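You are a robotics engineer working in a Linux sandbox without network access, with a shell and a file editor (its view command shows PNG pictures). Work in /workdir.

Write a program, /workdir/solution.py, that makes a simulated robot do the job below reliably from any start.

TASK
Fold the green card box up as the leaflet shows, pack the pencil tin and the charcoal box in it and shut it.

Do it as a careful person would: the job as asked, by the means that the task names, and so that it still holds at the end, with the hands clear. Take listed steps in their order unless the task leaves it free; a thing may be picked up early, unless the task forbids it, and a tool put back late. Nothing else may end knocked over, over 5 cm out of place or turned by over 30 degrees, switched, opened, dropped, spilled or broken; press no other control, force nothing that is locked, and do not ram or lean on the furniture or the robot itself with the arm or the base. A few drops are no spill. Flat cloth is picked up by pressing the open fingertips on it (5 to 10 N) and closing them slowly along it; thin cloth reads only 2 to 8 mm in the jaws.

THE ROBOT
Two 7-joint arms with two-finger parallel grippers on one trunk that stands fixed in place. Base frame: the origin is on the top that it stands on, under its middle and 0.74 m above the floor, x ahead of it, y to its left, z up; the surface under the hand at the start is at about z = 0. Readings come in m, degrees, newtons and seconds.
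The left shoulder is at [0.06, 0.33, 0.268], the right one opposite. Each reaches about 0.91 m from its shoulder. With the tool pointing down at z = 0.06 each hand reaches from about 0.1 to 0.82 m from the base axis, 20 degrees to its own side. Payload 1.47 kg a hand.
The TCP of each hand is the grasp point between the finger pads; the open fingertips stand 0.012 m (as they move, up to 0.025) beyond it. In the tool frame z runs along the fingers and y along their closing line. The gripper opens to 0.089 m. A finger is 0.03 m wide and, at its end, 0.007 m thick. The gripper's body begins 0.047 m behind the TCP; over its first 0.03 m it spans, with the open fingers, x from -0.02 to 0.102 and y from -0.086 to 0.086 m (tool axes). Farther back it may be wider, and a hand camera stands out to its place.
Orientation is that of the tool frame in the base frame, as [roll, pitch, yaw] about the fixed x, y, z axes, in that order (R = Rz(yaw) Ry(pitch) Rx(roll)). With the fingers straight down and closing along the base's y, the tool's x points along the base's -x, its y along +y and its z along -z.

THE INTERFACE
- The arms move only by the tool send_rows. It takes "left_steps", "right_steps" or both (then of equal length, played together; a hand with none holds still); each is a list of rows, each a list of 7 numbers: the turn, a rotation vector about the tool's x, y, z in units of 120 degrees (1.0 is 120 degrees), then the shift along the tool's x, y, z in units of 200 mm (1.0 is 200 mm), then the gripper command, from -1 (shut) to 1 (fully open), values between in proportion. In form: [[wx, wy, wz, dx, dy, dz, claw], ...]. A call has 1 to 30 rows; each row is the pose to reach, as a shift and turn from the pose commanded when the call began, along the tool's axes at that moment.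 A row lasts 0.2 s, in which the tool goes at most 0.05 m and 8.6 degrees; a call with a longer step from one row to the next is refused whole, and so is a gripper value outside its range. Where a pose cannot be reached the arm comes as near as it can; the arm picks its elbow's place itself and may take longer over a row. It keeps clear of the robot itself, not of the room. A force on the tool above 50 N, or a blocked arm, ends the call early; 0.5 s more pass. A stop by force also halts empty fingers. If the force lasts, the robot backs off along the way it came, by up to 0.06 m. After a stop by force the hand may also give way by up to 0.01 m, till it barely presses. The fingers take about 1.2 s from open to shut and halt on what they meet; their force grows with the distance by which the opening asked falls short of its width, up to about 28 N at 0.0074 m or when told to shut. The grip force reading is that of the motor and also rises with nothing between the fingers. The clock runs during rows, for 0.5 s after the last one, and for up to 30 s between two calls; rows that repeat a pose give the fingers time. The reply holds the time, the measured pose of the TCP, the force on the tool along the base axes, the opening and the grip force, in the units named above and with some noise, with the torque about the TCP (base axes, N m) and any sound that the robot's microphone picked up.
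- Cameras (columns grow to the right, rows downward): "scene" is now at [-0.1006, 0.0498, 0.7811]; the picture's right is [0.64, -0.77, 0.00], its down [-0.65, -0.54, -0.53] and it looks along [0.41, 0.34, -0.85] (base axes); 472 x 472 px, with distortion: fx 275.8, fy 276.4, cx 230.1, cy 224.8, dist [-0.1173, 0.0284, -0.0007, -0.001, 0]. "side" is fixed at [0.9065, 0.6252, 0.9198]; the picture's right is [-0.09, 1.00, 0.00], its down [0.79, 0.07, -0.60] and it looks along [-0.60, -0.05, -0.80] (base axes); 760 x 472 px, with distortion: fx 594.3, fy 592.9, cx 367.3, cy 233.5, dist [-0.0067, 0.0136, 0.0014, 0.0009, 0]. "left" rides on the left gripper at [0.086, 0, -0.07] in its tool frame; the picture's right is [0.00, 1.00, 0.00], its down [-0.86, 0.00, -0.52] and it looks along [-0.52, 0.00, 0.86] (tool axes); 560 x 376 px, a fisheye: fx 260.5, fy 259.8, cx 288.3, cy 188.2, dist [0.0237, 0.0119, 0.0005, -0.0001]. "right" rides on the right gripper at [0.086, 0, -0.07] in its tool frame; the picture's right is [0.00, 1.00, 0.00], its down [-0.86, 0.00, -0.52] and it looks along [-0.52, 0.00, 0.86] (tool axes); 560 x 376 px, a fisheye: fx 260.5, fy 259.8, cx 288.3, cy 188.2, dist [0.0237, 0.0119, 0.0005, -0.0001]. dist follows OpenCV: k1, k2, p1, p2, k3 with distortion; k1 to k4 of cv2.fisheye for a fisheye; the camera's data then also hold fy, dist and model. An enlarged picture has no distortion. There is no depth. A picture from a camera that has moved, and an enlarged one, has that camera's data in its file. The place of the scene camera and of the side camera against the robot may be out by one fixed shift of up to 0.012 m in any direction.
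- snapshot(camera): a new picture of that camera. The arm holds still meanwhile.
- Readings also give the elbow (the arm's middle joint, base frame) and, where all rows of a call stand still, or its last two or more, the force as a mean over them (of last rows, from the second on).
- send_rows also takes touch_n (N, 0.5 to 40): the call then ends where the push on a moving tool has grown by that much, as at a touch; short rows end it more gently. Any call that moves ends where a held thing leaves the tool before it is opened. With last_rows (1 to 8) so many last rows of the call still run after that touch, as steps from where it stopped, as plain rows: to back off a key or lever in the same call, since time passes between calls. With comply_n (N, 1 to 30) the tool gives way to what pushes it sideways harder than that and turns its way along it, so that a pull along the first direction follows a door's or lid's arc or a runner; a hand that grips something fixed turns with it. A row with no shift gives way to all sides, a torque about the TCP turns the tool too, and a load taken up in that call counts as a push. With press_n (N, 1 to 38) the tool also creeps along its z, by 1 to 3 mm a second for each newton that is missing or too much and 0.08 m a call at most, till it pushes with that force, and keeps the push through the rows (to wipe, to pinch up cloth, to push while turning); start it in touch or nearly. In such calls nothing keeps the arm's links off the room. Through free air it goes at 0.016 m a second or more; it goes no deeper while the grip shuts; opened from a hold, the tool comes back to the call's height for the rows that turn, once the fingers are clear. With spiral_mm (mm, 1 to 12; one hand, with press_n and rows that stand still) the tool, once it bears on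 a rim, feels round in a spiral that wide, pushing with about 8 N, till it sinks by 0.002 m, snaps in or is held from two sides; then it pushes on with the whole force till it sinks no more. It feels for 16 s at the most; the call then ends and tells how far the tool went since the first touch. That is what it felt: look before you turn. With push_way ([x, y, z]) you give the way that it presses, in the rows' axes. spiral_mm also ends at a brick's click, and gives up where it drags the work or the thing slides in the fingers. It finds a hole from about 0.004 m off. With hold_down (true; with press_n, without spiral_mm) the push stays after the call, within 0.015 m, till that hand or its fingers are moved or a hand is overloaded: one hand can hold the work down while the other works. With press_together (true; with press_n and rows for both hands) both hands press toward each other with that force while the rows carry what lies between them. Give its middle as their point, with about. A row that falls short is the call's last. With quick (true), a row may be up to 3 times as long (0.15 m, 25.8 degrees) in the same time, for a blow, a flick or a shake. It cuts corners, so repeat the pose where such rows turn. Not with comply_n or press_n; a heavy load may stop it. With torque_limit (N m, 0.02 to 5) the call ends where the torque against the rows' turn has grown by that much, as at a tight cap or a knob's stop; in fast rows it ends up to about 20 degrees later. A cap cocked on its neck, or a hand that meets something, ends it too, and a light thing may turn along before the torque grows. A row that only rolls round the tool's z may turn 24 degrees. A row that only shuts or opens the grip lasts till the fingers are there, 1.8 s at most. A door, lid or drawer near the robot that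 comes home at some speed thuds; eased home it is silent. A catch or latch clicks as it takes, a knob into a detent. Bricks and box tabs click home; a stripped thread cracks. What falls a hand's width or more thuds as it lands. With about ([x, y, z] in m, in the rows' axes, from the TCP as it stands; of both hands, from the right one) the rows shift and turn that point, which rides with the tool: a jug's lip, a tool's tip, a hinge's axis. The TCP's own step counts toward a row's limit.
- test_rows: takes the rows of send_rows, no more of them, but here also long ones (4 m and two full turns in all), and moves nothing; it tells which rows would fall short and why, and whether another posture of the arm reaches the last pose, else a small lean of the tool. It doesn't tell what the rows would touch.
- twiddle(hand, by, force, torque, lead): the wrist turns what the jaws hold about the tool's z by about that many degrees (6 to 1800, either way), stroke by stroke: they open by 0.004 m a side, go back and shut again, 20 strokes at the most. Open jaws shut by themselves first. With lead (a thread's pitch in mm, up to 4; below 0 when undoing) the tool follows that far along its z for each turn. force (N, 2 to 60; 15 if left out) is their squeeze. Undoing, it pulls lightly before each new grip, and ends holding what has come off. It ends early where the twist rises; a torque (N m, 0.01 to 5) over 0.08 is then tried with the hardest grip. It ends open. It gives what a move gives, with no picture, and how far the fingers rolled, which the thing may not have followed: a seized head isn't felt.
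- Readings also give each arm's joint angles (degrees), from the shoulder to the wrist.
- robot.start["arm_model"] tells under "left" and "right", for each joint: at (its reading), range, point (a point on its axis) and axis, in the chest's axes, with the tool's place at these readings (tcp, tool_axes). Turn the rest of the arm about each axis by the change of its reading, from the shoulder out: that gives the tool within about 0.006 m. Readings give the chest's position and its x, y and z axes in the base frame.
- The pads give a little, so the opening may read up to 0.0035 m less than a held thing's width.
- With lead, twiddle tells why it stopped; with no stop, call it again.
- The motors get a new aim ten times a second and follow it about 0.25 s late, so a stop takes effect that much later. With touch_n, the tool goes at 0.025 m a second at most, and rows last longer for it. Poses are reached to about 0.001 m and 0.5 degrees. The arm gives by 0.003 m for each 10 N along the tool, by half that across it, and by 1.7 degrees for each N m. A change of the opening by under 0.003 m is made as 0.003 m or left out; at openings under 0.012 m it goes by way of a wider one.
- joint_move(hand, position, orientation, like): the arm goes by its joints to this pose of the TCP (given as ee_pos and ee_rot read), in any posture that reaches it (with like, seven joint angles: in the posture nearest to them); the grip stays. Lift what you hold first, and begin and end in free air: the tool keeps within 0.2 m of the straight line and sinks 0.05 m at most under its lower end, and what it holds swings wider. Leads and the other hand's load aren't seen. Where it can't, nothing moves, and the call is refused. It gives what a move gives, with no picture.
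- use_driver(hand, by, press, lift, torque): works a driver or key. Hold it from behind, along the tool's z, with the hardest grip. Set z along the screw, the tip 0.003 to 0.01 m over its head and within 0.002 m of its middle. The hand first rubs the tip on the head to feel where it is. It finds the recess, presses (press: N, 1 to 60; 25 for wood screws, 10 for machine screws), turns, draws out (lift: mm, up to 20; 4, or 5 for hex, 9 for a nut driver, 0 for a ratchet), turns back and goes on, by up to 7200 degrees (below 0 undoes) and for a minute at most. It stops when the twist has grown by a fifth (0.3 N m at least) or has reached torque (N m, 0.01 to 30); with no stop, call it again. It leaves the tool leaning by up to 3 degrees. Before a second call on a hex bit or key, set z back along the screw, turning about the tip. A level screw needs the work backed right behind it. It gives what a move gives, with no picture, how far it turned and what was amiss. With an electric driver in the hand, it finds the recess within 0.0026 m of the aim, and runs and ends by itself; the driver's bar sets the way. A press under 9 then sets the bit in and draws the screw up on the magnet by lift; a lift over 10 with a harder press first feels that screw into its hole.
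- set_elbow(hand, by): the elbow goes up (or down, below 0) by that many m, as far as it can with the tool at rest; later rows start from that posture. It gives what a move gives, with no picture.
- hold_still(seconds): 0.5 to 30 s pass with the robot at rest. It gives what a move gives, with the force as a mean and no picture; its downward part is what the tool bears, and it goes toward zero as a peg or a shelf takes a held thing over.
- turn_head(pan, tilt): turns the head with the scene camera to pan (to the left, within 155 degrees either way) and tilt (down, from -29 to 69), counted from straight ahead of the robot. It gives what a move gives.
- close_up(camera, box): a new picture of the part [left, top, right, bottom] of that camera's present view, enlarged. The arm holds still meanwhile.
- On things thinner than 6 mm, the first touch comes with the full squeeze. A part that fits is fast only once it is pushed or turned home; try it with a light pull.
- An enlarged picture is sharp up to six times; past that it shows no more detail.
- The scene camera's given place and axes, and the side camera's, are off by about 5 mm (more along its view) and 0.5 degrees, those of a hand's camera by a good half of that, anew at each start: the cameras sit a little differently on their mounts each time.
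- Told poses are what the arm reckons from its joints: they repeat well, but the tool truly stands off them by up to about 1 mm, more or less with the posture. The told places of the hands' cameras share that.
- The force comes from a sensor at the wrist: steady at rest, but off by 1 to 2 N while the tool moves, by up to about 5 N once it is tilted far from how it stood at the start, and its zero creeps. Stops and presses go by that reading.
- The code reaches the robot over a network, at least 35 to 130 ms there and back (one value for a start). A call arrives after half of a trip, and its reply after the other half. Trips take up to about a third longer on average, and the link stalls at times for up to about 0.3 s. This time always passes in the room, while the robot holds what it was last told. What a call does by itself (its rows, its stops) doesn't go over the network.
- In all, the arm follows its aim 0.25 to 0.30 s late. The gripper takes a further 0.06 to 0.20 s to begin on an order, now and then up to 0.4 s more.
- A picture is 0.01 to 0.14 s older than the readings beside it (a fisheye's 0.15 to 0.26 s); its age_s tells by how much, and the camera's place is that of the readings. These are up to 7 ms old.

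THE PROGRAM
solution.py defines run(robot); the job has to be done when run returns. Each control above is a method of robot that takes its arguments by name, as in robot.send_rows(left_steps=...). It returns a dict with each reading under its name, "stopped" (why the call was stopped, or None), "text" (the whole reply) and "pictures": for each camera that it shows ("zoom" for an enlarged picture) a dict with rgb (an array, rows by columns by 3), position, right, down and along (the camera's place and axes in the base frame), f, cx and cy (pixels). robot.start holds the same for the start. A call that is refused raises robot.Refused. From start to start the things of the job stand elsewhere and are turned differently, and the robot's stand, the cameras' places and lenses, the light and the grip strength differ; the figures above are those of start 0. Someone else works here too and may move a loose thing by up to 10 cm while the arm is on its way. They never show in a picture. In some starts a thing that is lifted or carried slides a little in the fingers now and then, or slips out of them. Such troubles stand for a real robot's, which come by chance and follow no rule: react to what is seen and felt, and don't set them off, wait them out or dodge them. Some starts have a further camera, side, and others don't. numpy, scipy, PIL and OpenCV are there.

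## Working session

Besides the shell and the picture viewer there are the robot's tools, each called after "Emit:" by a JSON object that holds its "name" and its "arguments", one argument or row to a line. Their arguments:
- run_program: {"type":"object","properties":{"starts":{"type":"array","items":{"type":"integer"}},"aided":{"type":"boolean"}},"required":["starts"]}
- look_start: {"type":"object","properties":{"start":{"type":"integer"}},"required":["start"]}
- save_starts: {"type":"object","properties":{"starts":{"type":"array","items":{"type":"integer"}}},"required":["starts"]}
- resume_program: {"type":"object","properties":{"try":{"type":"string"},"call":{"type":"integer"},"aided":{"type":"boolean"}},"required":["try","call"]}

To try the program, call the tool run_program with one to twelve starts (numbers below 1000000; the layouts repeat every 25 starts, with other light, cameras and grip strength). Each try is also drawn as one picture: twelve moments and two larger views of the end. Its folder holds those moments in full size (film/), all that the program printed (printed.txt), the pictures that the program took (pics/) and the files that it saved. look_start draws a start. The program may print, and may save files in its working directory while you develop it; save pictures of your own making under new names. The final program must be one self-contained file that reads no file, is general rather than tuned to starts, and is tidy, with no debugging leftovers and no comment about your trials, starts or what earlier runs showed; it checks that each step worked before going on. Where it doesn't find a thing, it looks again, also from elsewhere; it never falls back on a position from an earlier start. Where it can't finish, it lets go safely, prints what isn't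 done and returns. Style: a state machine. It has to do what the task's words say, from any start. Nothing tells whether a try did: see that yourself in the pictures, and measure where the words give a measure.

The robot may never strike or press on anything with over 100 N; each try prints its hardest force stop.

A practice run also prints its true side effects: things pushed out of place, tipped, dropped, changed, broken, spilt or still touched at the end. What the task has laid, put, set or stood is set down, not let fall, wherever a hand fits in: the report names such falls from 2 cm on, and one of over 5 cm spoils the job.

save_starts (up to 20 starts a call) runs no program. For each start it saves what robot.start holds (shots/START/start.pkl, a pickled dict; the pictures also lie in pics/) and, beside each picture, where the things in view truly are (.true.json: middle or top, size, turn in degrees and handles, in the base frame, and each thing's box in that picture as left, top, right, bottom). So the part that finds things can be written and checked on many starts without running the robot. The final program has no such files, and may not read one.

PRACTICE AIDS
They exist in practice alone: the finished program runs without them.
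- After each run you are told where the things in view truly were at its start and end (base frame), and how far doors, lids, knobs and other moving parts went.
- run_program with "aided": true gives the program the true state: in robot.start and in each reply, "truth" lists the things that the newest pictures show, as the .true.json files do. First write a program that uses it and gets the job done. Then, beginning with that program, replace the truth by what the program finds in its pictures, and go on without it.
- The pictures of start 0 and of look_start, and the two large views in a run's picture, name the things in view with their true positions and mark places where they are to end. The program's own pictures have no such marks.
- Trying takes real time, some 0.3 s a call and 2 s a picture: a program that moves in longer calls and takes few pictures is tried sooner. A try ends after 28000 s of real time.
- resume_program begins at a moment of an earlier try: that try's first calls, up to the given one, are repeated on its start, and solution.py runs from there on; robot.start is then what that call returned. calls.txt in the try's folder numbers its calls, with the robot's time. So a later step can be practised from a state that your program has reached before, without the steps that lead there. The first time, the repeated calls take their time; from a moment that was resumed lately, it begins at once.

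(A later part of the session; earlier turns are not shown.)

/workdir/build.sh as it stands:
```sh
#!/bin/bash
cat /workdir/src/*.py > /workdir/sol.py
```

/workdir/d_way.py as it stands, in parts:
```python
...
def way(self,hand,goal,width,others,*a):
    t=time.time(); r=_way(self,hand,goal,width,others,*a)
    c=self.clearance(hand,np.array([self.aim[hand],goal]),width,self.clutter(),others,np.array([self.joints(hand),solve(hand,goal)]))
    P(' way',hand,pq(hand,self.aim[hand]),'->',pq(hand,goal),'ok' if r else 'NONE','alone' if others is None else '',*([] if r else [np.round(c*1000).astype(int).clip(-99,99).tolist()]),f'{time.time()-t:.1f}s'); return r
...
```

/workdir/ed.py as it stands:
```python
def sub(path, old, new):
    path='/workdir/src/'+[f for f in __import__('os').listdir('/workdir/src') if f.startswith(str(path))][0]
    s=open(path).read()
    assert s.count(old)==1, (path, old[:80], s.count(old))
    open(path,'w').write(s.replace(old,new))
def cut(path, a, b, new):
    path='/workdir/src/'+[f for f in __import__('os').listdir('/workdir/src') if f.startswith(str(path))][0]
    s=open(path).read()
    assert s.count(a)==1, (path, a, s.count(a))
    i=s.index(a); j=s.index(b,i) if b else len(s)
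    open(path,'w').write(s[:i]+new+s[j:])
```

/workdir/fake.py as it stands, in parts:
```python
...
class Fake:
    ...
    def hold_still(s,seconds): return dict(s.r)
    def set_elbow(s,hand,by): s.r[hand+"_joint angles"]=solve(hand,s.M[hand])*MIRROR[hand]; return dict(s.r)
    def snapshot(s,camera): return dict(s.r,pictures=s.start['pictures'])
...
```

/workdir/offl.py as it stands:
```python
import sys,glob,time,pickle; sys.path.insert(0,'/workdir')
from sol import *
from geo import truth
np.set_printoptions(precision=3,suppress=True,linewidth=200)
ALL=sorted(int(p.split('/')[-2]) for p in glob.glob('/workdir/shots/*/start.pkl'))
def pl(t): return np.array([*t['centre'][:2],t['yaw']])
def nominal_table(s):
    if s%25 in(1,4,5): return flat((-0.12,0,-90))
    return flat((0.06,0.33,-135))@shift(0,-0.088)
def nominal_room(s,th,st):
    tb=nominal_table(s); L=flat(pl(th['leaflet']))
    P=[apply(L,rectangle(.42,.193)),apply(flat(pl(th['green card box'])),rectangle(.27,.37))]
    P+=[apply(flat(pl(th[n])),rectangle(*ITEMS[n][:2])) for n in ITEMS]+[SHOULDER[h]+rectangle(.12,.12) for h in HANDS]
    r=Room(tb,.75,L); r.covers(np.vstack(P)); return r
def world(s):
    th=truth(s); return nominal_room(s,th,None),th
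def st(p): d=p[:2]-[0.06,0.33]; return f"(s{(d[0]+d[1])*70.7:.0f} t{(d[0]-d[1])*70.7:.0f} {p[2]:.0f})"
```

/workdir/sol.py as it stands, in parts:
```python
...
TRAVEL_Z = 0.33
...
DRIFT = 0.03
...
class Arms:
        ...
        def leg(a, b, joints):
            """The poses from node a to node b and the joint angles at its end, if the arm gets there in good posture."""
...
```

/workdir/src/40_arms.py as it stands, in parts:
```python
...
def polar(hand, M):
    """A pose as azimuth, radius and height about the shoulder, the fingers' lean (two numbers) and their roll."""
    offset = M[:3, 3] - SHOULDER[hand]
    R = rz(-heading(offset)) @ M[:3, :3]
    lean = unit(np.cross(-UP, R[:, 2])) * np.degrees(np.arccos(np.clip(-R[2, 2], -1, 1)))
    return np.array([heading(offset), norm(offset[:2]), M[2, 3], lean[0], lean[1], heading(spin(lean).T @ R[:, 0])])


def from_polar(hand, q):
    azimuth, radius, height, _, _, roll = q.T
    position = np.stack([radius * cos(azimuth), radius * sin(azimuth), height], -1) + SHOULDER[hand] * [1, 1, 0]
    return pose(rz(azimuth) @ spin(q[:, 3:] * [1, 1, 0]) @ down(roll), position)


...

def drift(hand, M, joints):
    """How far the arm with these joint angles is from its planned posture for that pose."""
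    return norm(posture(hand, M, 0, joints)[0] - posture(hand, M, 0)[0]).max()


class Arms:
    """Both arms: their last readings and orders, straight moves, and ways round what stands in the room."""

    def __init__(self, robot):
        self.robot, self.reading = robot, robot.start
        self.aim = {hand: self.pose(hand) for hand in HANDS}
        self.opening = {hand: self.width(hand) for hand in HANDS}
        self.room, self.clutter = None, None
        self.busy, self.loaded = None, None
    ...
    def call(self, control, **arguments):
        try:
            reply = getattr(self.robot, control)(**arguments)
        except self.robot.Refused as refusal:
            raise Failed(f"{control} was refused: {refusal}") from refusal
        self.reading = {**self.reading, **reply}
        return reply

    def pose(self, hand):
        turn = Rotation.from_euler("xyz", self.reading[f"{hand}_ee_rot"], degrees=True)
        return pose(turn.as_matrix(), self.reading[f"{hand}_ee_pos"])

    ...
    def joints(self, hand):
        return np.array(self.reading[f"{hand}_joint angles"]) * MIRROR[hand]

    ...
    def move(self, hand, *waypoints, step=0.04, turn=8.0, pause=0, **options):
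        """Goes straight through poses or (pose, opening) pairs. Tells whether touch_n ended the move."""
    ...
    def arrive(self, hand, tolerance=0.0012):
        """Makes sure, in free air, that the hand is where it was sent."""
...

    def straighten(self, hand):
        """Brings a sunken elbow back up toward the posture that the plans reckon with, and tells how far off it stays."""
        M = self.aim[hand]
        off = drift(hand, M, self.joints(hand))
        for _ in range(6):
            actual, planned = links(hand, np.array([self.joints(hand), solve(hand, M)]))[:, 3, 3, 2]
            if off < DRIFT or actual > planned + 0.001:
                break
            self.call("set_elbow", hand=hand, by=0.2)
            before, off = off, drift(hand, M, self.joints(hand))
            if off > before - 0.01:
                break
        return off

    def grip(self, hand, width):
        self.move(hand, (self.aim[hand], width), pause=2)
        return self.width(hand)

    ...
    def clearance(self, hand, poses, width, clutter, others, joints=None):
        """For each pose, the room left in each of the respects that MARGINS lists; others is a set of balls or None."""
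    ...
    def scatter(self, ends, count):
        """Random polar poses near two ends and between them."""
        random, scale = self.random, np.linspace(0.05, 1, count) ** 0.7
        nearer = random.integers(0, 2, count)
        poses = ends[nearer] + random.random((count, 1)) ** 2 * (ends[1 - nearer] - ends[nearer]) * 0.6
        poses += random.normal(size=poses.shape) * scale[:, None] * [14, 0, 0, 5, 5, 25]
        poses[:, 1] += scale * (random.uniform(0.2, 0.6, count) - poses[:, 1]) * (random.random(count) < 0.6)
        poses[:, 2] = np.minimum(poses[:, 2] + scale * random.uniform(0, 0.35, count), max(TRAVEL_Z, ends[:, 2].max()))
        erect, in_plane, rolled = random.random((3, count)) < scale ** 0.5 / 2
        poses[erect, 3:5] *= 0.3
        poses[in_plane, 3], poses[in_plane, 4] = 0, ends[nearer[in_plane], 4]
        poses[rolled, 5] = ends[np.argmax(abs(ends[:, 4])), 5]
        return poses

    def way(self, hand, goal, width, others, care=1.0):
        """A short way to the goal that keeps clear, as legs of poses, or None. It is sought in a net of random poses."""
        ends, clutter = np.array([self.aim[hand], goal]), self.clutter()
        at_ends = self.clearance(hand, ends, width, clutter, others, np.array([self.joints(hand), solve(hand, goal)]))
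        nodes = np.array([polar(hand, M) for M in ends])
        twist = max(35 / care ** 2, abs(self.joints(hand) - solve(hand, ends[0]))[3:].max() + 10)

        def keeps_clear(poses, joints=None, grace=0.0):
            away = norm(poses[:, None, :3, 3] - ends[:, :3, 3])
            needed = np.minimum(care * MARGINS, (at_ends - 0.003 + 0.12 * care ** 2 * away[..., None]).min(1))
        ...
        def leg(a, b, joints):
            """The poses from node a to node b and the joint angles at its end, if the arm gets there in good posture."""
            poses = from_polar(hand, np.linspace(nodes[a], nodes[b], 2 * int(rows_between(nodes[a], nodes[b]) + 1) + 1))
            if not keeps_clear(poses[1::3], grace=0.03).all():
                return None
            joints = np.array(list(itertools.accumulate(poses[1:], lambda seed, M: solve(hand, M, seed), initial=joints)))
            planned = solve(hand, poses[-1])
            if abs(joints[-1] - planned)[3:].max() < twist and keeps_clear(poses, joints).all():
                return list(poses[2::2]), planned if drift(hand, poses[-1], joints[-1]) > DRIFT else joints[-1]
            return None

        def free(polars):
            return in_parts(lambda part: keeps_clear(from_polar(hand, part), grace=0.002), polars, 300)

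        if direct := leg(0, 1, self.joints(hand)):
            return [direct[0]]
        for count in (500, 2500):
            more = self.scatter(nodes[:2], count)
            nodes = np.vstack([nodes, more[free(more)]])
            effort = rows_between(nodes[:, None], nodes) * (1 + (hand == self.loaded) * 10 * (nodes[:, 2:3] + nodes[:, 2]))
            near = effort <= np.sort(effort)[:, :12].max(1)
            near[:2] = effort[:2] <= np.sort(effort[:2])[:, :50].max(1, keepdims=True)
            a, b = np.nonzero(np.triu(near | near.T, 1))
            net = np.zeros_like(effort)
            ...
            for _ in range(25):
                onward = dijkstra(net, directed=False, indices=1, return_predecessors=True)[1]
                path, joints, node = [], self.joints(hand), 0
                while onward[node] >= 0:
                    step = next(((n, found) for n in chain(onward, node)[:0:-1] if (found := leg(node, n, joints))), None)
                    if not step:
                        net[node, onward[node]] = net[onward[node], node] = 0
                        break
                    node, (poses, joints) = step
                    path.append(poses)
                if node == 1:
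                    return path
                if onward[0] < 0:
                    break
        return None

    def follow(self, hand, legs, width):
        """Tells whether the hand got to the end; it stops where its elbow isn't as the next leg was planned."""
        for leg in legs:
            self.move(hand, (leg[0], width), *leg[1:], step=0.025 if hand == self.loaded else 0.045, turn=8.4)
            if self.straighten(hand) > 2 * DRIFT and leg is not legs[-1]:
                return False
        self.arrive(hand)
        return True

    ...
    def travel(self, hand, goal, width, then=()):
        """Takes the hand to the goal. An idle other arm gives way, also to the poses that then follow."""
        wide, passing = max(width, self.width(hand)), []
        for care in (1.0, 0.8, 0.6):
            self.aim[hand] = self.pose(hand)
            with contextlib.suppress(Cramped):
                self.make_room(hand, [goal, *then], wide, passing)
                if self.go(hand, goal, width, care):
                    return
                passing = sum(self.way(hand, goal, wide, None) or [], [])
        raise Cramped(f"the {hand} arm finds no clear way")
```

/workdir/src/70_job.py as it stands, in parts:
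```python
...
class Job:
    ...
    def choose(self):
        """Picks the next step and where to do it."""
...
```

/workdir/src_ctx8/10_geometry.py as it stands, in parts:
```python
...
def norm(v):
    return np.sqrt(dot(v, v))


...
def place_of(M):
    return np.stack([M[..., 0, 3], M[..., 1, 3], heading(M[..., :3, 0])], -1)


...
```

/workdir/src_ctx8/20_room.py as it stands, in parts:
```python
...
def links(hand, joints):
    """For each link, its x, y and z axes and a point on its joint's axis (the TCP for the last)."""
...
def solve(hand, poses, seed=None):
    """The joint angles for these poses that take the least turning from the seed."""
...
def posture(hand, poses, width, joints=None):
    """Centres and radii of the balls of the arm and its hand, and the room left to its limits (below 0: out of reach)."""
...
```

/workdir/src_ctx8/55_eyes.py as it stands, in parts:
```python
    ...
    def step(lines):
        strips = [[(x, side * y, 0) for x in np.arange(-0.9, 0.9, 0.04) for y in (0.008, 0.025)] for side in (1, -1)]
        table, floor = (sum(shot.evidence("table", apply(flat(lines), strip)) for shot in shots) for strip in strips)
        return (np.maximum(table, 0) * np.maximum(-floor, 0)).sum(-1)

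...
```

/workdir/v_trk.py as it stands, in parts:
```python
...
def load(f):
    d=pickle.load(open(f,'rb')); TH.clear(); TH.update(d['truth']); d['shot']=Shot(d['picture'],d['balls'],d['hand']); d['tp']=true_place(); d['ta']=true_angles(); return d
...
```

```bash
cd /workdir; export OMP_NUM_THREADS=1 OPENBLAS_NUM_THREADS=1; cat src/52_fit.py; cat p_test.py
```

```text
# ---------------------------------------------------------------------------------- the card's edges in pictures

# A state lists the box's place, the angles of its creases, and each hand camera's turn and shift on its mount.
PLACE, ANGLES = slice(0, 3), slice(3, 3 + len(PANELS))
MOUNT = {hand: slice(ANGLES.stop + 6 * k, ANGLES.stop + 6 * k + 6) for k, hand in enumerate(HANDS)}
CREASE = {name: ANGLES.start + k for k, name in enumerate(PANELS)}
SPREADS = np.r_[0.005, 0.005, 1.5, 1e-3, [1.2] * (len(PANELS) - 1), [0.35, 0.35, 0.35, 0.003, 0.003, 0.006] * 2]


class Outline:
    """The borders of both faces of all panels as the blank lies flat, and a chart of it in millimetres."""

    def __init__(self):
        self.chart, parts = np.zeros((540, 300), np.uint8), []
        for k, (_, _, outline) in enumerate(PANELS.values()):
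            cv2.fillPoly(self.chart, [np.round(16 * (1000 * outline[:, :2] + (150, 200))).astype(np.int32)], k + 1, shift=4)
            points, along = rim(outline, 0.007)
            outward = np.cross(along, UP) * np.sign(np.cross(outline, np.roll(outline, -1, 0))[:, 2].sum())
            parts += [(np.full(len(points), k), points + z * UP, along, outward) for z in (0, CARD)]
        self.panel, self.points, self.along, self.outward = map(np.concatenate, zip(*parts))
        self.cut = self.panel_at(self.points + 0.0014 * self.outward) < 0

    def panel_at(self, points):
        column, row = np.moveaxis(np.round(1000 * points[..., :2] + (150, 200)).clip(0, (299, 539)).astype(int), -1, 0)
        return self.chart[row, column].astype(int) - 1

    def hits(self, poses, eye, points):
        """For each panel and each point, at what part of the way from the eye to the point the ray meets that panel."""
        inverse = np.linalg.inv(poses)
        start, end = apply(inverse, eye[None]), apply(inverse, points)
        part = (CARD / 2 - start[..., 2]) / (end[..., 2] - start[..., 2] + 1e-12)
        met = self.panel_at(start + part[..., None] * (end - start)) == np.arange(len(poses))[:, None]
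        return np.where(met & (part > 0), part, np.inf)

    def placed(self, state, rows=slice(None)):
        """The panels' poses and these border points in the base frame."""
        poses = flat(state[PLACE]) @ panel_poses(dict(zip(PANELS, state[ANGLES])))
        return poses, apply(poses[self.panel[rows]], self.points[rows, None])[:, 0]

    def in_view(self, state, eye, balls, rows):
        """Those of these border points where green should end as seen from the eye, and a step across the edge at each."""
        poses, points = self.placed(state, rows)
        R, ray, distance = poses[self.panel[rows], :3, :3], unit(points - eye), norm(points - eye)
        along, outward = ((R @ ways[rows, :, None])[..., 0] for ways in (self.along, self.outward))
        through, across = R[..., 2] * (CARD - 2 * self.points[rows, 2:]), unit(np.cross(ray, along))
        brown = self.cut[rows] & (dot(outward, ray) < 0)
        step = across * (np.sign(dot(across, np.where(brown[:, None], through, outward))) * distance * 0.011)[:, None]
        keep = (brown | (dot(through, ray) > 0)) & (abs(dot(ray, along)) < 0.95) & ~hidden(eye, points, balls)
        wide = brown & (abs(dot(through, across)) > 0.006 * distance)
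        before, at, beyond = (self.hits(poses, eye, points + k * step) for k in (-1, 0, 1))
        at[self.panel[rows], np.arange(len(rows))] = np.inf
        keep &= np.isfinite(before).any(0) & (wide | ~np.isfinite(beyond).any(0)) & (at.min(0) > 1 - 0.0005 / distance)
        return rows[keep], points[keep], along[keep], step[keep]


OUTLINE = Outline()


def camera_of(shot, state):
    if not shot.hand:
        return shot.told
    return shot.told @ pose(spin(state[MOUNT[shot.hand]][:3]), state[MOUNT[shot.hand]][3:])


def match(shot, state, reach, rows=np.arange(len(OUTLINE.panel))):
    """The border points that the picture should show, the way across each edge, and how many pixels off it is found."""
    shot.camera = camera_of(shot, state)
    rows, points, along, step = OUTLINE.in_view(state, shot.camera[:3, 3], shot.balls, rows)
    pixels, inside = shot.project(points)
    tangent = unit(shot.project(points + 0.001 * along)[0] - pixels)
    normal = tangent[:, ::-1] * [1, -1]
    normal *= np.sign(dot(normal, shot.project(points + step)[0] - pixels))[:, None]
    offsets = np.arange(-reach - 2, reach + 2.1, 0.5)
    red, green, _ = shot.sample(pixels[:, None, None] + offsets[:, None, None] * normal[:, None, None]
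                                + np.array([-1.5, 0, 1.5])[:, None] * tangent[:, None, None]).mean(-1)
    redness, excess = np.log(red / green), red - green
    card = red < 0.87 * green + 7
    valid = card[:, :-8] & (redness[:, 7:-1] > redness[:, :-8] + 0.12) & (~card[:, 7:-1] | (red[:, 7:-1] > red[:, :-8] + 3))
    rise = (excess[:, 6:-2] - excess[:, 2:-6]) / (green[:, 4:-4] + 20)
    peak = np.argmax(valid * rise / (1 + (offsets[4:-4] / reach) ** 2), 1)
    near = abs(np.arange(rise.shape[1]) - peak[:, None]) <= 3
    slope = near * np.maximum(excess[:, 5:-3] - excess[:, 3:-5], 0) ** 2 + 1e-9
    off = np.where(valid.any(1), (slope * offsets[4:-4]).sum(1) / slope.sum(1), np.inf)
    keep = inside & (np.isfinite(off) | (green.mean(1) > 24))
    return rows[keep], normal[keep], off[keep]


def cover(shots, state):
    """How much more green than other colour the card's silhouette covers in the pictures."""
    rows, total = np.nonzero(OUTLINE.points[:, 2] == 0)[0], 0.0
    points, starts = OUTLINE.placed(state, rows)[1], np.nonzero(np.diff(OUTLINE.panel[rows]))[0] + 1
    for shot in shots:
        chart = shot.chart("card")[::4, ::4]
        silhouette = np.zeros(chart.shape, np.uint8)
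        for ring in np.split(np.round(shot.project(points, camera_of(shot, state))[0] / 4).astype(np.int32), starts):
            cv2.fillPoly(silhouette, [ring], 1)
        total += (chart * silhouette).sum() / 8
    return total


class Fit:
    """The state that best suits the pictures and a prior, its covariance, and which expected edges were found."""

    def __init__(self, shots, state, covariance, reaches=(14, 9, 6, 4, 3, 3)):
        prior, information = state, np.linalg.inv(covariance)
        for reach in reaches:
            matches = [match(shot, state, reach) for shot in shots]

            def positions(x):
                return np.concatenate([dot(shot.project(OUTLINE.placed(x, rows)[1], camera_of(shot, x))[0], normal)
                                       for shot, (rows, normal, _) in zip(shots, matches)])

            here = positions(state)
            J = np.array([(positions(state + change) - here) / change.sum() for change in np.diag(SPREADS / 50)]).T
            off = np.concatenate([found for _, _, found in matches])
            trust = np.concatenate([np.full(len(rows), 3 / max(1, len(rows) / 30)) for rows, _, _ in matches]) * np.isfinite(off)
            off, change = np.nan_to_num(off, posinf=99), 0 * state
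            for scale in (1, 0.5, 0.3):
                weights = trust / (1 + ((off - J @ change) / (scale * reach)) ** 2) ** 2
                total = information + J.T * weights @ J
                change = np.linalg.solve(total, J.T * weights @ off + information @ (prior - state))
            state = state + change
        self.state, self.covariance = state, np.linalg.inv(total)
        self.panel = OUTLINE.panel[np.concatenate([rows for rows, _, _ in matches])]
        self.found = abs(off - J @ change) < 1.6
        self.score = self.found.sum() - 0.7 * (~self.found).sum() + cover(shots, state)
        self.spreads = np.sqrt(np.diag(self.covariance))

    def sure(self):
        return self.found.sum() > 30 and self.found.mean() > 0.62

    def count(self, name):
        """How many points of a panel's border were found, and how many were missed."""
        mine = self.panel == CREASE[name] - ANGLES.start
        return (mine & self.found).sum(), (mine & ~self.found).sum()


def family(name):
    """A panel and all that hang on it."""
    return [name] + [member for child, (parent, _, _) in PANELS.items() if parent == name for member in family(child)]


def sets_of(name):
    """The creases that work on this one moves, and the angles at which they may be left."""
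    if name in ("back wall", "lid"):
        return ["back wall", "lid"], list(itertools.product(range(0, 91, 5), range(0, 96, 5)))
    if name == "front wall":
        rolled = ((0, 0), (45, 0), (45, 45), (84, 95))
        return family(name), [(angle, *rest) for angle in range(0, 94, 3) for rest in rolled]
    if name.endswith("side"):
        return family(name), [(angle, bent, bent) for angle in range(-4, 110, 4) for bent in (0, -10, -20, -30, -40)]
    return [name], [(angle,) for angle in range(-10, 120, 3)]


def swing(shots, state, name):
    """The state with the creases of that step at the angles that suit the pictures best."""
    names, angles = sets_of(name)
    rows = np.nonzero(np.isin(OUTLINE.panel + ANGLES.start, [CREASE[member] for member in family(names[0])]))[0]
    states = np.tile(state, (len(angles), 1))
    states[:, [CREASE[member] for member in names]] = angles
    scores = np.array([cover(shots, x) for x in states])
    best = np.argsort(-scores)[:50]
    for i in best:
        off = np.concatenate([match(shot, states[i], 4, rows)[2] for shot in shots])
        scores[i] += (1.5 / (1 + (off / 2.5) ** 2) - 0.5).sum()
    return states[best[np.argmax(scores[best])]]
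from offl import *
G=[['right side','left side'],['right back ear','left back ear'],['right front ear','left front ear'],['front wall'],['right wing','left wing'],['flap'],['back wall'],['pencil tin'],['charcoal box'],['lid']]
for s in [int(a) for a in sys.argv[1:]] or ALL:
    room,th=world(s); t0=time.time(); p=pl(th['green card box']); ang={n:0 for n in PANELS}
    items={n:pl(th[n]) for n in ITEMS}; f=(lambda p:f"({p[0]*100:.0f},{p[1]*100:.0f},{p[2]:.0f})") if s in(1,4,5) else st
    line=f'{s} {f(p)}'; n=0
    try:
      for k,grp in enumerate(G):
        names=list(grp); items.pop(names[0],0)
        while names:
            S=find_station(room,ang,items,p,names,sum(G[k+1:],[])); names.remove(S.name)
            if len(S.route)>1: line+=' >'+f(S.place); n+=1
            line+=' '+''.join(w[0] for w in S.name.split()).upper()+S.hands[1][0]+"'"*STAGES[S.name].index(S.stage)+(f'{S.room*1000:.0f}' if S.room<0.02 else '')
            for m in list(items):
                if near_items(S.card,{m:items[m]},S.route).min()<0.015: line+='!'+m[0]; items.pop(m)
            p=S.place; ang.update(S.stage.result)
    except Failed as e: line+=' FAILED '+str(e)
    print(line,f'n={n} {time.time()-t0:.0f}s',flush=True)
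```

```bash
cd /workdir; export OMP_NUM_THREADS=1 OPENBLAS_NUM_THREADS=1; python -c "
from ed import *
sub(10,'import itertools\n','import contextlib\nimport itertools\n')"; ./build.sh; ls runs/072_start13/job_* | xargs -n1 basename | tail -9 | tr '\n' ' '; d(){ timeout 250 python d_way.py runs/$1 $3 > /tmp/$2.txt 2>&1; }; (d 072_start8/job_162.pkl a1; d 072_start4/job_442.pkl a3; d 072_start1/job_435.pkl a5) & (d 072_start1/job_196.pkl a2; d 072_start1/job_625.pkl a4 ; d 072_start4/job_080.pkl a6); wait; for i in 1 2 3 4 5 6; do echo == $i; cut -c1-200 /tmp/a$i.txt; done
```

```text
job_556.pkl job_587.pkl job_623.pkl job_649.pkl job_668.pkl job_684.pkl job_716.pkl job_753.pkl job_773.pkl == 1
# choose left side
# crease left side
 way right [ 69  83  13 -13 -48 -16] -> [ 69  83  12 -12 -45 -15] ok  0.0s
 way left [16 44 12  4  2 27] -> [13 39 11  4  2 31] ok  0.0s
== 2
# choose left side
# crease left side
 way right [ 71  40  16  16 -33  13] -> [ 75  39  12  19 -43  24] ok  6.6s
 way right [ 73  38  17  16 -34  16] -> [ 75  39  12  19 -43  24] ok  6.8s
 way right [ 72  38  17  17 -35  18] -> [ 75  39  12  19 -43  24] ok  7.4s
 way right [ 73  38  18  19 -37  19] -> [ 75  39  12  19 -43  24] ok  0.8s
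 way right [ 74  36  18  19 -39  22] -> [ 75  39  12  19 -43  24] ok  1.0s
 way right [ 73  37  18  19 -39  21] -> [ 75  39  12  19 -43  24] ok  1.0s
 way right [ 75  37  19  19 -39  15] -> [ 75  39  12  19 -43  24] ok alone 0.8s
 way right [ 75  37  19  19 -39  15] -> [ 75  39  12  19 -43  24] ok  0.8s
 way right [ 76  38  19  20 -40  10] -> [ 75  39  12  19 -43  24] ok  0.9s
 way right [ 75  40  20  20 -39  11] -> [ 75  39  12  19 -43  24] ok  6.5s
 way right [ 75  41  19  20 -40  15] -> [ 75  39  12  19 -43  24] ok  0.7s
 way right [ 72  40  19  21 -39  22] -> [ 75  39  12  19 -43  24] ok  0.8s
 way right [ 71  40  18  21 -40  28] -> [ 75  39  12  19 -43  24] ok  0.6s
 way right [ 72  40  19  20 -40  28] -> [ 75  39  12  19 -43  24] ok alone 1.0s
 way right [ 72  40  19  20 -40  28] -> [ 75  39  12  19 -43  24] ok  0.6s
 way right [ 75  39  18  20 -41  29] -> [ 75  39  12  19 -43  24] ok  0.7s
 way right [ 74  39  18  19 -41  30] -> [ 75  39  12  19 -43  24] ok  0.8s
 way right [ 75  39  19  21 -40  31] -> [ 75  39  12  19 -43  24] ok  0.7s
 way right [ 72  39  18  21 -42  34] -> [ 75  39  12  19 -43  24] ok  0.6s
 way right [ 72  39  18  21 -42  31] -> [ 75  39  12  19 -43  24] ok  0.6s
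 way right [ 75  39  18  21 -43  28] -> [ 75  39  12  19 -43  24] ok alone 6.9s
FAILED the right arm finds no clear way
== 3
# choose right side
# shift_box right side
 way right [127  31  12   0   0 -21] -> [ 78  47  10   0   0 -78] NONE  [[51, 21, 99, 97, 94, 99], [88, 66, 99, 81, 76, 86]] 1.6s
 way right [127  31  12   0   0 -21] -> [ 78  47  10   0   0 -78] NONE alone [[51, 21, 99, 97, 94, 99], [88, 66, 99, 81, 76, 99]] 1.6s
 way right [127  31  12   0   0 -21] -> [ 78  47  10   0   0 -78] NONE  [[51, 21, 99, 97, 94, 99], [88, 66, 99, 81, 76, 86]] 1.5s
 way right [127  31  12   0   0 -21] -> [ 78  47  10   0   0 -78] NONE alone [[51, 21, 99, 97, 94, 99], [88, 66, 99, 81, 76, 99]] 1.4s
 way right [127  31  12   0   0 -21] -> [ 78  47  10   0   0 -78] NONE  [[51, 21, 99, 97, 94, 99], [88, 66, 99, 81, 76, 86]] 1.5s
 way right [127  31  12   0   0 -21] -> [ 78  47  10   0   0 -78] NONE alone [[51, 21, 99, 97, 94, 99], [88, 66, 99, 81, 76, 99]] 1.5s
FAILED the right arm finds no clear way
== 4
# choose left wing
# shift_box left wing
give_way right other at [   5   32   33    0    0 -109] 186
  good 352 az -135.0 75.0 best away 455 [-135.     0.5    0.2] any 455 [-135.     0.5    0.2] tcp [0.507 0.117 0.047]
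 way right [ 70  52  13  42  24 120] -> [ -5  25  33   0   0 120] ok  0.6s
 way left [   5   32   33    0    0 -109] -> [-18  45  11   0   0 117] ok  0.0s
== 5
# choose right front ear
# crease right front ear
 way right [ 59  55  14 -12 -35 -15] -> [ 63  55  12  -7 -46  -9] ok  0.7s
 way right [ 61  55  15 -10 -36  -9] -> [ 63  55  12  -7 -46  -9] ok  0.6s
 way right [ 60  55  16  -9 -38  -5] -> [ 63  55  12  -7 -46  -9] ok  0.8s
 way left [ -14   37   13  -44   19 -113] -> [  7  32  10   0   0 120] ok  0.0s
== 6
# choose right side
# shift_box right side
 way right [-85  50  20   0   0 -18] -> [133  29  11   0   0 150] NONE  [[85, 99, 62, 99, 99, 71], [21, 61, 99, 87, 82, 99]] 1.9s
 way right [-85  50  20   0   0 -18] -> [133  29  11   0   0 150] NONE alone [[85, 99, 62, 99, 99, 99], [21, 61, 99, 87, 82, 99]] 2.4s
 way right [-85  50  20   0   0 -18] -> [133  29  11   0   0 150] NONE  [[85, 99, 62, 99, 99, 71], [21, 61, 99, 87, 82, 99]] 2.5s
 way right [-85  50  20   0   0 -18] -> [133  29  11   0   0 150] ok alone 2.8s
give_way left other at [-85  50  20   0   0 -18] 217
  good 263 az -75.0 135.0 best away 336 [135.    0.4   0.2] any 336 [135.    0.4   0.2] tcp [-0.05  -0.087  0.017]
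 way left [-83  42  12   0   0  83] -> [-5 25 20  0  0 41] ok  0.6s
 way right [-85  50  20   0   0 -18] -> [133  29  11   0   0 150] ok  3.1s
```

```bash
cd /workdir; export OMP_NUM_THREADS=1 OPENBLAS_NUM_THREADS=1; cat > /tmp/t1.py <<'E'
import sys; sys.path.insert(0,'/workdir'); from fk import *
job=load('runs/072_start4/job_442.pkl'); a=job.arms
for az in (85,95,105,115):
  print('az',az)
  for z in (0.06,0.12,0.19,0.26,0.33):
    out=[]
    for r in np.arange(0.16,0.31,0.02):
        q=np.array([[az,r,z,0,0,roll] for roll in range(-150,151,30)]); c=a.clearance('right',from_polar('right',q),0.0,a.clutter(),None)
        out.append(''.join('#' if (x>=MARGINS).all() else '+' if (x>=.6*MARGINS).all() else '.' for x in c))
    print('  ',z,' '.join(out))
E
python /tmp/t1.py
```

```text
az 85
   0.06 ........... ........... ........... ........... ........... ........... ........... ...........
   0.12 ........... ........... ######+###+ ######..##+ ######..##+ +++.++....+ ........... ...........
   0.19 .#########. +#########+ ##########+ #######.##+ ######+.##+ ######+..#+ #######..#+ #######..++
   0.26 ##########+ ##########+ ##########+ ##########+ #######.##+ #######.+#+ #######..#+ #######..#+
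   0.33 ##########+ ##########+ ##########+ ##########+ ##########+ #######+##+ #######..#+ #######+.#+
az 95
   0.06 ........... ........... ........... ........... ........... ........... ........... ...........
   0.12 ........... ........... #####..###+ #####..+### .+++#...++# ........... ........... ...........
   0.19 .#########. +#########+ ######.###+ #####...### +####...### ........... ........... ...........
   0.26 ##########+ ##########+ ######.###+ ######..### #####+..### ..#+++..+++ ........... ...........
   0.33 ##########+ ##########+ ##########+ ######.+### ######..### ######..+## +.+++#...++ ...........
az 105
   0.06 ........... ........... ........... ........... ........... ........... ........... ...........
   0.12 ........... ........... ####..##### ####...#### ........... ........... ........... ...........
   0.19 .#########. +####+####+ #####.+#### ####...#### .+.....+... ........... ........... ...........
   0.26 ########### ########### #####.+#### ####+..#### .#++...#++# ........... ........... ...........
   0.33 ########### ########### #####.+#### #####..#### +####..+### ........... ........... ...........
az 115
   0.06 ........... ........... ........... ........... #+....#++++ ........... ........... ...........
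   0.12 ........... ........... ####.###### ###...##### ###...###+. ........... ........... ...........
   0.19 .#########. +#########+ ####.+##### ###+..##### ###...###+. ........... ........... ...........
   0.26 ########### ##########+ ####..##### ####..##### ###...####. ........... ........... ...........
   0.33 ########### ##########+ ####+.##### ####..##### ###+..+###+ ........... ........... ...........
```

```bash
cd /workdir; export OMP_NUM_THREADS=1 OPENBLAS_NUM_THREADS=1; cat > /tmp/e.py <<'E'
import sys; sys.path.insert(0,'/workdir'); from ed import *
cut(40,'def drift(hand, M, joints):','class Arms','''def drift(hand, M, joints, planned):
    """How far apart the arm's links are in two postures for one pose."""
    return norm(posture(hand, M, 0, joints)[0] - posture(hand, M, 0, planned)[0]).max()


def sag(hand, M, joints):
    """How much the elbow has to rise to be where the plans reckon with, or None if it needn't."""
    planned = solve(hand, M)
    rise = np.diff(links(hand, np.array([joints, planned]))[:, 3, 3, 2])[0]
    return max(rise + 0.003, 0.01) if rise > -0.001 and drift(hand, M, joints, planned) > DRIFT else None


''')
cut(40,'    def straighten(self, hand):','    def grip(', '''    def straighten(self, hand):
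        """Brings a sunken elbow back up."""
        for _ in range(6):
            before = self.joints(hand)
            if rise := sag(hand, self.aim[hand], before):
                self.call("set_elbow", hand=hand, by=float(rise))
            if drift(hand, self.aim[hand], self.joints(hand), before) < 0.01:
                return

''')
sub(40,'''            planned = solve(hand, poses[-1])
            if abs''','''            planned = solve(hand, poses[-1])
            if abs''')
sub(40,'planned if drift(hand, poses[-1], joints[-1]) > DRIFT else joints[-1]','planned if sag(hand, poses[-1], joints[-1]) else joints[-1]')
sub(40,'return [direct[0]]','return [direct]')
sub(40,'''                    node, (poses, joints) = step
                    path.append(poses)
''','''                    node, (_, joints) = step
                    path.append(step[1])
''')
sub(40,'as legs of poses, or None. It is sought in a net of random poses."""','or None, as legs: poses and the joint angles at their end.\n        It is sought in a net of random poses."""')
cut(40,'''        for leg in legs:
            self.move(hand, (leg[0]''','''        self.arrive(hand)''','''        for poses, joints in legs:
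            self.move(hand, (poses[0], width), *poses[1:], step=0.025 if hand == self.loaded else 0.045, turn=8.4)
            self.straighten(hand)
            if drift(hand, poses[-1], self.joints(hand), joints) > 2 * DRIFT and poses is not legs[-1][0]:
                return False
''')
sub(40,'passing = sum(self.way(hand, goal, wide, None) or [], [])','passing = [M for poses, _ in self.way(hand, goal, wide, None) or [] for M in poses]')
sub(40,'''        poses[rolled, 5] = ends[np.argmax(abs(ends[:, 4])), 5]
''','''        poses[rolled, 5] = ends[np.argmax(abs(ends[:, 4])), 5]
        low, high = ends.min(0), ends.max(0)
        poses[::8] = random.uniform([low[0], 0.17, 0.19, 0, 0, low[5] - 40], [high[0], 0.23, TRAVEL_Z, 0, 0, high[5] + 40], poses[::8].shape)
''')
sub(40,'"""Random polar poses near two ends and between them."""','"""Random polar poses near two ends and between them, some with the arm drawn in."""')
sub(40,'''        self.arrive(hand)
        return True''','''        self.arrive(hand)
        return True''')
E
python /tmp/e.py; ./build.sh; sed -i 's/def set_elbow(s,hand,by): s.r/def set_elbow(s,hand,by): s.r/' fake.py;  d(){ timeout 250 python d_way.py runs/$1 $3 > /tmp/$2.txt 2>&1; }; (d 072_start13/job_623.pkl a1 3; d 072_start4/job_442.pkl a3; d 072_start1/job_733.pkl a5) & (d 072_start1/job_196.pkl a2; d 072_start1/job_186.pkl a4 ; d 072_start4/job_080.pkl a6); wait; for i in 1 2 3 4 5 6; do echo == $i; cut -c1-200 /tmp/a$i.txt; done
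```

```text
== 1
# choose pencil tin
# pack charcoal box
give_way left other at [25 25 33  0  0 91] 62
  good 355 az -75.0 135.0 best away 42 [135.     0.25   0.33] any 42 [135.     0.25   0.33] tcp [0.01  0.107 0.024]
 way left [ 27  35  12   0   0 119] -> [ 55  50  20   0   0 119] ok  0.0s
 way right [25 25 33  0  0 91] -> [92 46 12 -7 13 27] ok  0.3s
 way right [92 46  7 -7 13 27] -> [127  44   7 -15   2  83] NONE  [[95, 28, 93, 27, 99, 36], [44, 45, 99, 27, 99, 99]] 1.1s
 way right [92 46  7 -7 13 27] -> [127  44   7 -15   2  83] NONE alone [[95, 28, 93, 27, 99, 99], [44, 45, 99, 27, 99, 99]] 1.2s
 way right [92 46  7 -7 13 27] -> [127  44   7 -15   2  83] NONE  [[95, 28, 93, 27, 99, 36], [44, 45, 99, 27, 99, 99]] 1.2s
 way right [92 46  7 -7 13 27] -> [127  44   7 -15   2  83] NONE alone [[95, 28, 93, 27, 99, 99], [44, 45, 99, 27, 99, 99]] 1.1s
 way right [92 46  7 -7 13 27] -> [127  44   7 -15   2  83] NONE  [[95, 28, 93, 27, 99, 36], [44, 45, 99, 27, 99, 99]] 1.3s
 way right [92 46  7 -7 13 27] -> [127  44   7 -15   2  83] NONE alone [[95, 28, 93, 27, 99, 99], [44, 45, 99, 27, 99, 99]] 1.0s
FAILED the right arm finds no clear way
== 2
# choose left side
# crease left side
 way right [ 71  40  16  16 -33  13] -> [ 75  39  12  19 -43  24] NONE  [[42, 83, 99, 99, 99, 99], [24, 30, 99, 97, 94, 99]] 8.4s
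 way right [ 71  40  16  16 -33  13] -> [ 75  39  12  19 -43  24] NONE alone [[42, 83, 99, 99, 99, 99], [24, 30, 99, 97, 94, 99]] 8.7s
 way right [ 71  40  16  16 -33  13] -> [ 75  39  12  19 -43  24] NONE  [[42, 83, 99, 99, 99, 99], [24, 30, 99, 97, 94, 99]] 9.4s
 way right [ 71  40  16  16 -33  13] -> [ 75  39  12  19 -43  24] NONE alone [[42, 83, 99, 99, 99, 99], [24, 30, 99, 97, 94, 99]] 8.8s
 way right [ 71  40  16  16 -33  13] -> [ 75  39  12  19 -43  24] NONE  [[42, 83, 99, 99, 99, 99], [24, 30, 99, 97, 94, 99]] 9.0s
 way right [ 71  40  16  16 -33  13] -> [ 75  39  12  19 -43  24] NONE alone [[42, 83, 99, 99, 99, 99], [24, 30, 99, 97, 94, 99]] 8.6s
FAILED the right arm finds no clear way
== 3
# choose right side
# shift_box right side
 way right [127  31  12   0   0 -21] -> [ 78  47  10   0   0 -78] ok  0.5s
== 4
# choose left side
# crease left side
 way right [ 77  44  11   0   0 -77] -> [ 75  39  12  19 -43  24] NONE  [[95, 73, 99, 91, 87, 79], [29, 16, 99, 97, 93, 99]] 10.0s
 way right [ 77  44  11   0   0 -77] -> [ 75  39  12  19 -43  24] NONE alone [[95, 73, 99, 91, 87, 99], [29, 16, 99, 97, 93, 99]] 12.5s
 way right [ 77  44  11   0   0 -77] -> [ 75  39  12  19 -43  24] NONE  [[95, 73, 99, 91, 87, 79], [29, 16, 99, 97, 93, 99]] 11.4s
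 way right [ 77  44  11   0   0 -77] -> [ 75  39  12  19 -43  24] NONE alone [[95, 73, 99, 91, 87, 99], [29, 16, 99, 97, 93, 99]] 11.8s
 way right [ 77  44  11   0   0 -77] -> [ 75  39  12  19 -43  24] ok  0.6s
 way left [-15  40  20   0   0  52] -> [-48  33  11  -3   3 137] ok  0.0s
== 5
# choose flap
# crease flap
 way right [ 62  49  13  37  31 130] -> [ 63  47  12  24 -41  30] NONE  [[28, 99, 53, 99, 88, 51], [8, 99, 36, 97, 86, 50]] 9.5s
 way right [ 62  49  13  37  31 130] -> [ 63  47  12  24 -41  30] ok alone 1.4s
give_way left other at [ 62  49  13  37  31 130] 62
  good 211 az -75.0 135.0 best away 230 [135.    0.4   0.2] any 230 [135.    0.4   0.2] tcp [0.276 0.095 0.026]
 way left [ -44   21   11   -3   -3 -135] -> [   5   25   20    0    0 -135] ok  0.0s
 way right [ 62  49  13  37  31 130] -> [ 63  47  12  24 -41  30] NONE  [[28, 99, 53, 99, 88, 99], [8, 99, 36, 97, 86, 99]] 10.0s
 way right [ 62  49  13  37  31 130] -> [ 63  47  12  24 -41  30] NONE alone [[28, 99, 53, 99, 88, 99], [8, 99, 36, 97, 86, 99]] 10.0s
 way right [ 62  49  13  37  31 130] -> [ 63  47  12  24 -41  30] ok  1.5s
 way left [   5   25   20    0    0 -136] -> [-71  25  11   4  -1 -16] ok  0.5s
== 6
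# choose right side
# shift_box right side
 way right [-85  50  20   0   0 -18] -> [133  29  11   0   0 150] NONE  [[85, 99, 62, 99, 99, 71], [21, 61, 99, 87, 82, 99]] 2.0s
 way right [-85  50  20   0   0 -18] -> [133  29  11   0   0 150] ok alone 0.7s
give_way left other at [-85  50  20   0   0 -18] 217
  good 263 az -75.0 135.0 best away 336 [135.    0.4   0.2] any 336 [135.    0.4   0.2] tcp [-0.05  -0.087  0.017]
 way left [-83  42  12   0   0  83] -> [-5 25 20  0  0 41] ok  0.4s
 way right [-85  50  20   0   0 -18] -> [133  29  11   0   0 150] ok  0.5s
```

```bash
cd /workdir; export OMP_NUM_THREADS=1 OPENBLAS_NUM_THREADS=1; cat > /tmp/t1.py <<'E'
import sys; sys.path.insert(0,'/workdir'); from fk import *
import io,contextlib
job=load('runs/072_start13/job_623.pkl'); a=job.arms
print(job.eyes.items,job.eyes.place,place_of(a.room.leaflet),place_of(np.linalg.inv(a.room.table)))
class X(Exception): pass
_w=Arms.way
def w(self,hand,goal,*r):
    if self.loaded: raise X(goal)
    return _w(self,hand,goal,*r)
Arms.way=w
try:
  with contextlib.redirect_stdout(io.StringIO()):
    s=job.choose(); s()
except X as x: goal=x.args[0]
print(polar('right',a.aim['right']),polar('right',goal))
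for az in (75,85,95,105,115,125):
  print('az',az)
  for z in (0.08,0.14,0.2,0.33):
    out=[]
    for r in (.18,.22,.26,.3,.34,.38,.42,.46):
        q=np.array([[az,r,z,0,0,roll] for roll in range(-150,151,30)]); c=a.clearance('right',from_polar('right',q),0.04,a.clutter(),None)
        out.append(''.join('#' if (x>=MARGINS).all() else '+' if (x>=.6*MARGINS).all() else 'lrftc'[np.argmin(x-MARGINS)] for x in c))
    print('  ',z,' '.join(out))
E
python /tmp/t1.py
```

```text
{'pencil tin': array([  0.38 ,   0.495, 146.98 ]), 'charcoal box': array([  0.047,   0.123, 119.345])} [  0.362   0.475 146.98 ] [   0.383    0.129 -139.05 ] [  -0.209    0.209 -135.   ]
[92.058  0.458  0.071 -6.877 13.331 27.287] [126.645   0.445   0.071 -14.878   1.906  82.701]
az 75
   0.08 fffffffffff fffffffffff fffffffrfff +rrffr+rr+r f+fffff+rff fffffffffff fffffffffff fff+#ffff+#
   0.14 fffffffffff fffffffffff fffffffffff ffrfffffrff #+fff+#+rff +fff+++fff+ fff###fff## ###########
   0.2 fffffffffff fffffffffff fffffffffff fffffffffff fffffffffff #++####++## ########### ###########
   0.33 fffffffffff fffffffffff fffffffffff fffffffffff fffffffffff +++++++++++ ########### ###########
az 85
   0.08 fffffffffff fffffffffff rrrrrrrrrrr rrrrrrrrrrr rrrrrrrrrrr rrrrrrrrrrr +rr+rr+rrrr ##########+
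   0.14 fffffffffff fffffffffff fffffffffff rrrrrrrrrrr rrrrrrrrrrr rrrrrrrrrrr ###rrr###rr ###########
   0.2 fffffffffff fffffffffff fffffffffff fffffffffff ffffffffrrf #########r# ########### #####++####
   0.33 fffffffffff fffffffffff fffffffffff fffffffffff fffffffffff ########### ########### ###########
az 95
   0.08 fffffffffff fffffffffff rrrrrrrrrrr rrrrrrrrrrr rrrrrrrrrrr rrrrrrrrrrr rrrrrrrrrrr rrrrrrrrrrr
   0.14 fffffffffff fffffffffff ffffffrffff rrrrrrrrrrr rrrrrrrrrrr rrrrrrrrrrr rrrrrrrrrrr ++++++++++r
   0.2 fffffffffff fffffffffff fffffffffff rrffrfrrffr rrrrrrrrrrr rrrrrrrrrrr +r+rrr+r+rr ####++####r
   0.33 fffffffffff fffffffffff fffffffffff fffffffrfff frrrfrfrrrf r+rrrrr+rrr ###++####rr ##########+
az 105
   0.08 fffffffffff fffffffffff rrrrrrrrrrr rrrrrrrrrrr rrrrrrrrrrr rrrrrrrrrrr rrrrrrrrrrr rrrrrrrrrrr
   0.14 fffffffffff fffffffffff fffffrfffff rrrrrrrrrrr rrrrrrrrrrr rrrrrrrrrrr rrrrrrrrrrr rrrrrrrrrrr
   0.2 fffffffffff fffffffffff fffffffffff rrrrrrrrrrr rrrrrrrrrrr rrrrrrrrrrr rrrrrrrrrrr rrrrrrrrrrr
   0.33 fffffffffff fffffffffff fffffffffff rffrfrrffrf rrrrrrrrrrr rrrrrrrrrrr rrrrrrrrrrr rrrrrrrrrrr
az 115
   0.08 fffffffffff fffffffffff rrrrrrrrrrr rrrrrrrrrrr rrrrrrrrrrr rrrrrrrrrrr rrrrrrrrrrr rrrrrrrrrrr
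   0.14 fffffffffff fffffffffff fffffffffff rrrrrrrrrrr rrrrrrrrrrr rrrrrrrrrrr rrrrrrrrrrr rrrrrrrrrrr
   0.2 fffffffffff fffffffffff fffffffffff rrrrrrrrrrr rrrrrrrrrrr rrrrrrrrrrr rrrrrrrrrrr rrrrrrrrrrr
   0.33 fffffffffff fffffffffff fffffffffff frfrrffrfrr rrrrrrrrrrr rrrrrrrrrrr rrrrrrrrrrr rrrrrrrrrrr
az 125
   0.08 fffffffffff fffffffffff +++r+++++++ r#rrr+r#rrr +rrr+r+rrr+ rrrrrrrrrrr rrrrrrrrrrr rrrrrrrrrrr
   0.14 fffffffffff fffffffffff fffffffffff ffrrfffffrf #rrr###rrr# rrrrrrrrrrr rrrrrrrrrrr rrrrrrrrrrr
   0.2 fffffffffff fffffffffff fffffffffff fffffffffff +rr++++++++ rrrrrrrrrrr rrrrrrrrrrr rrrrrrrrrrr
   0.33 fffffffffff fffffffffff fffffffffff fffrfffffff rrrrrrrrrrr rrrrrrrrrrr rrrrrrrrrrr rrrrrrrrrrr
```

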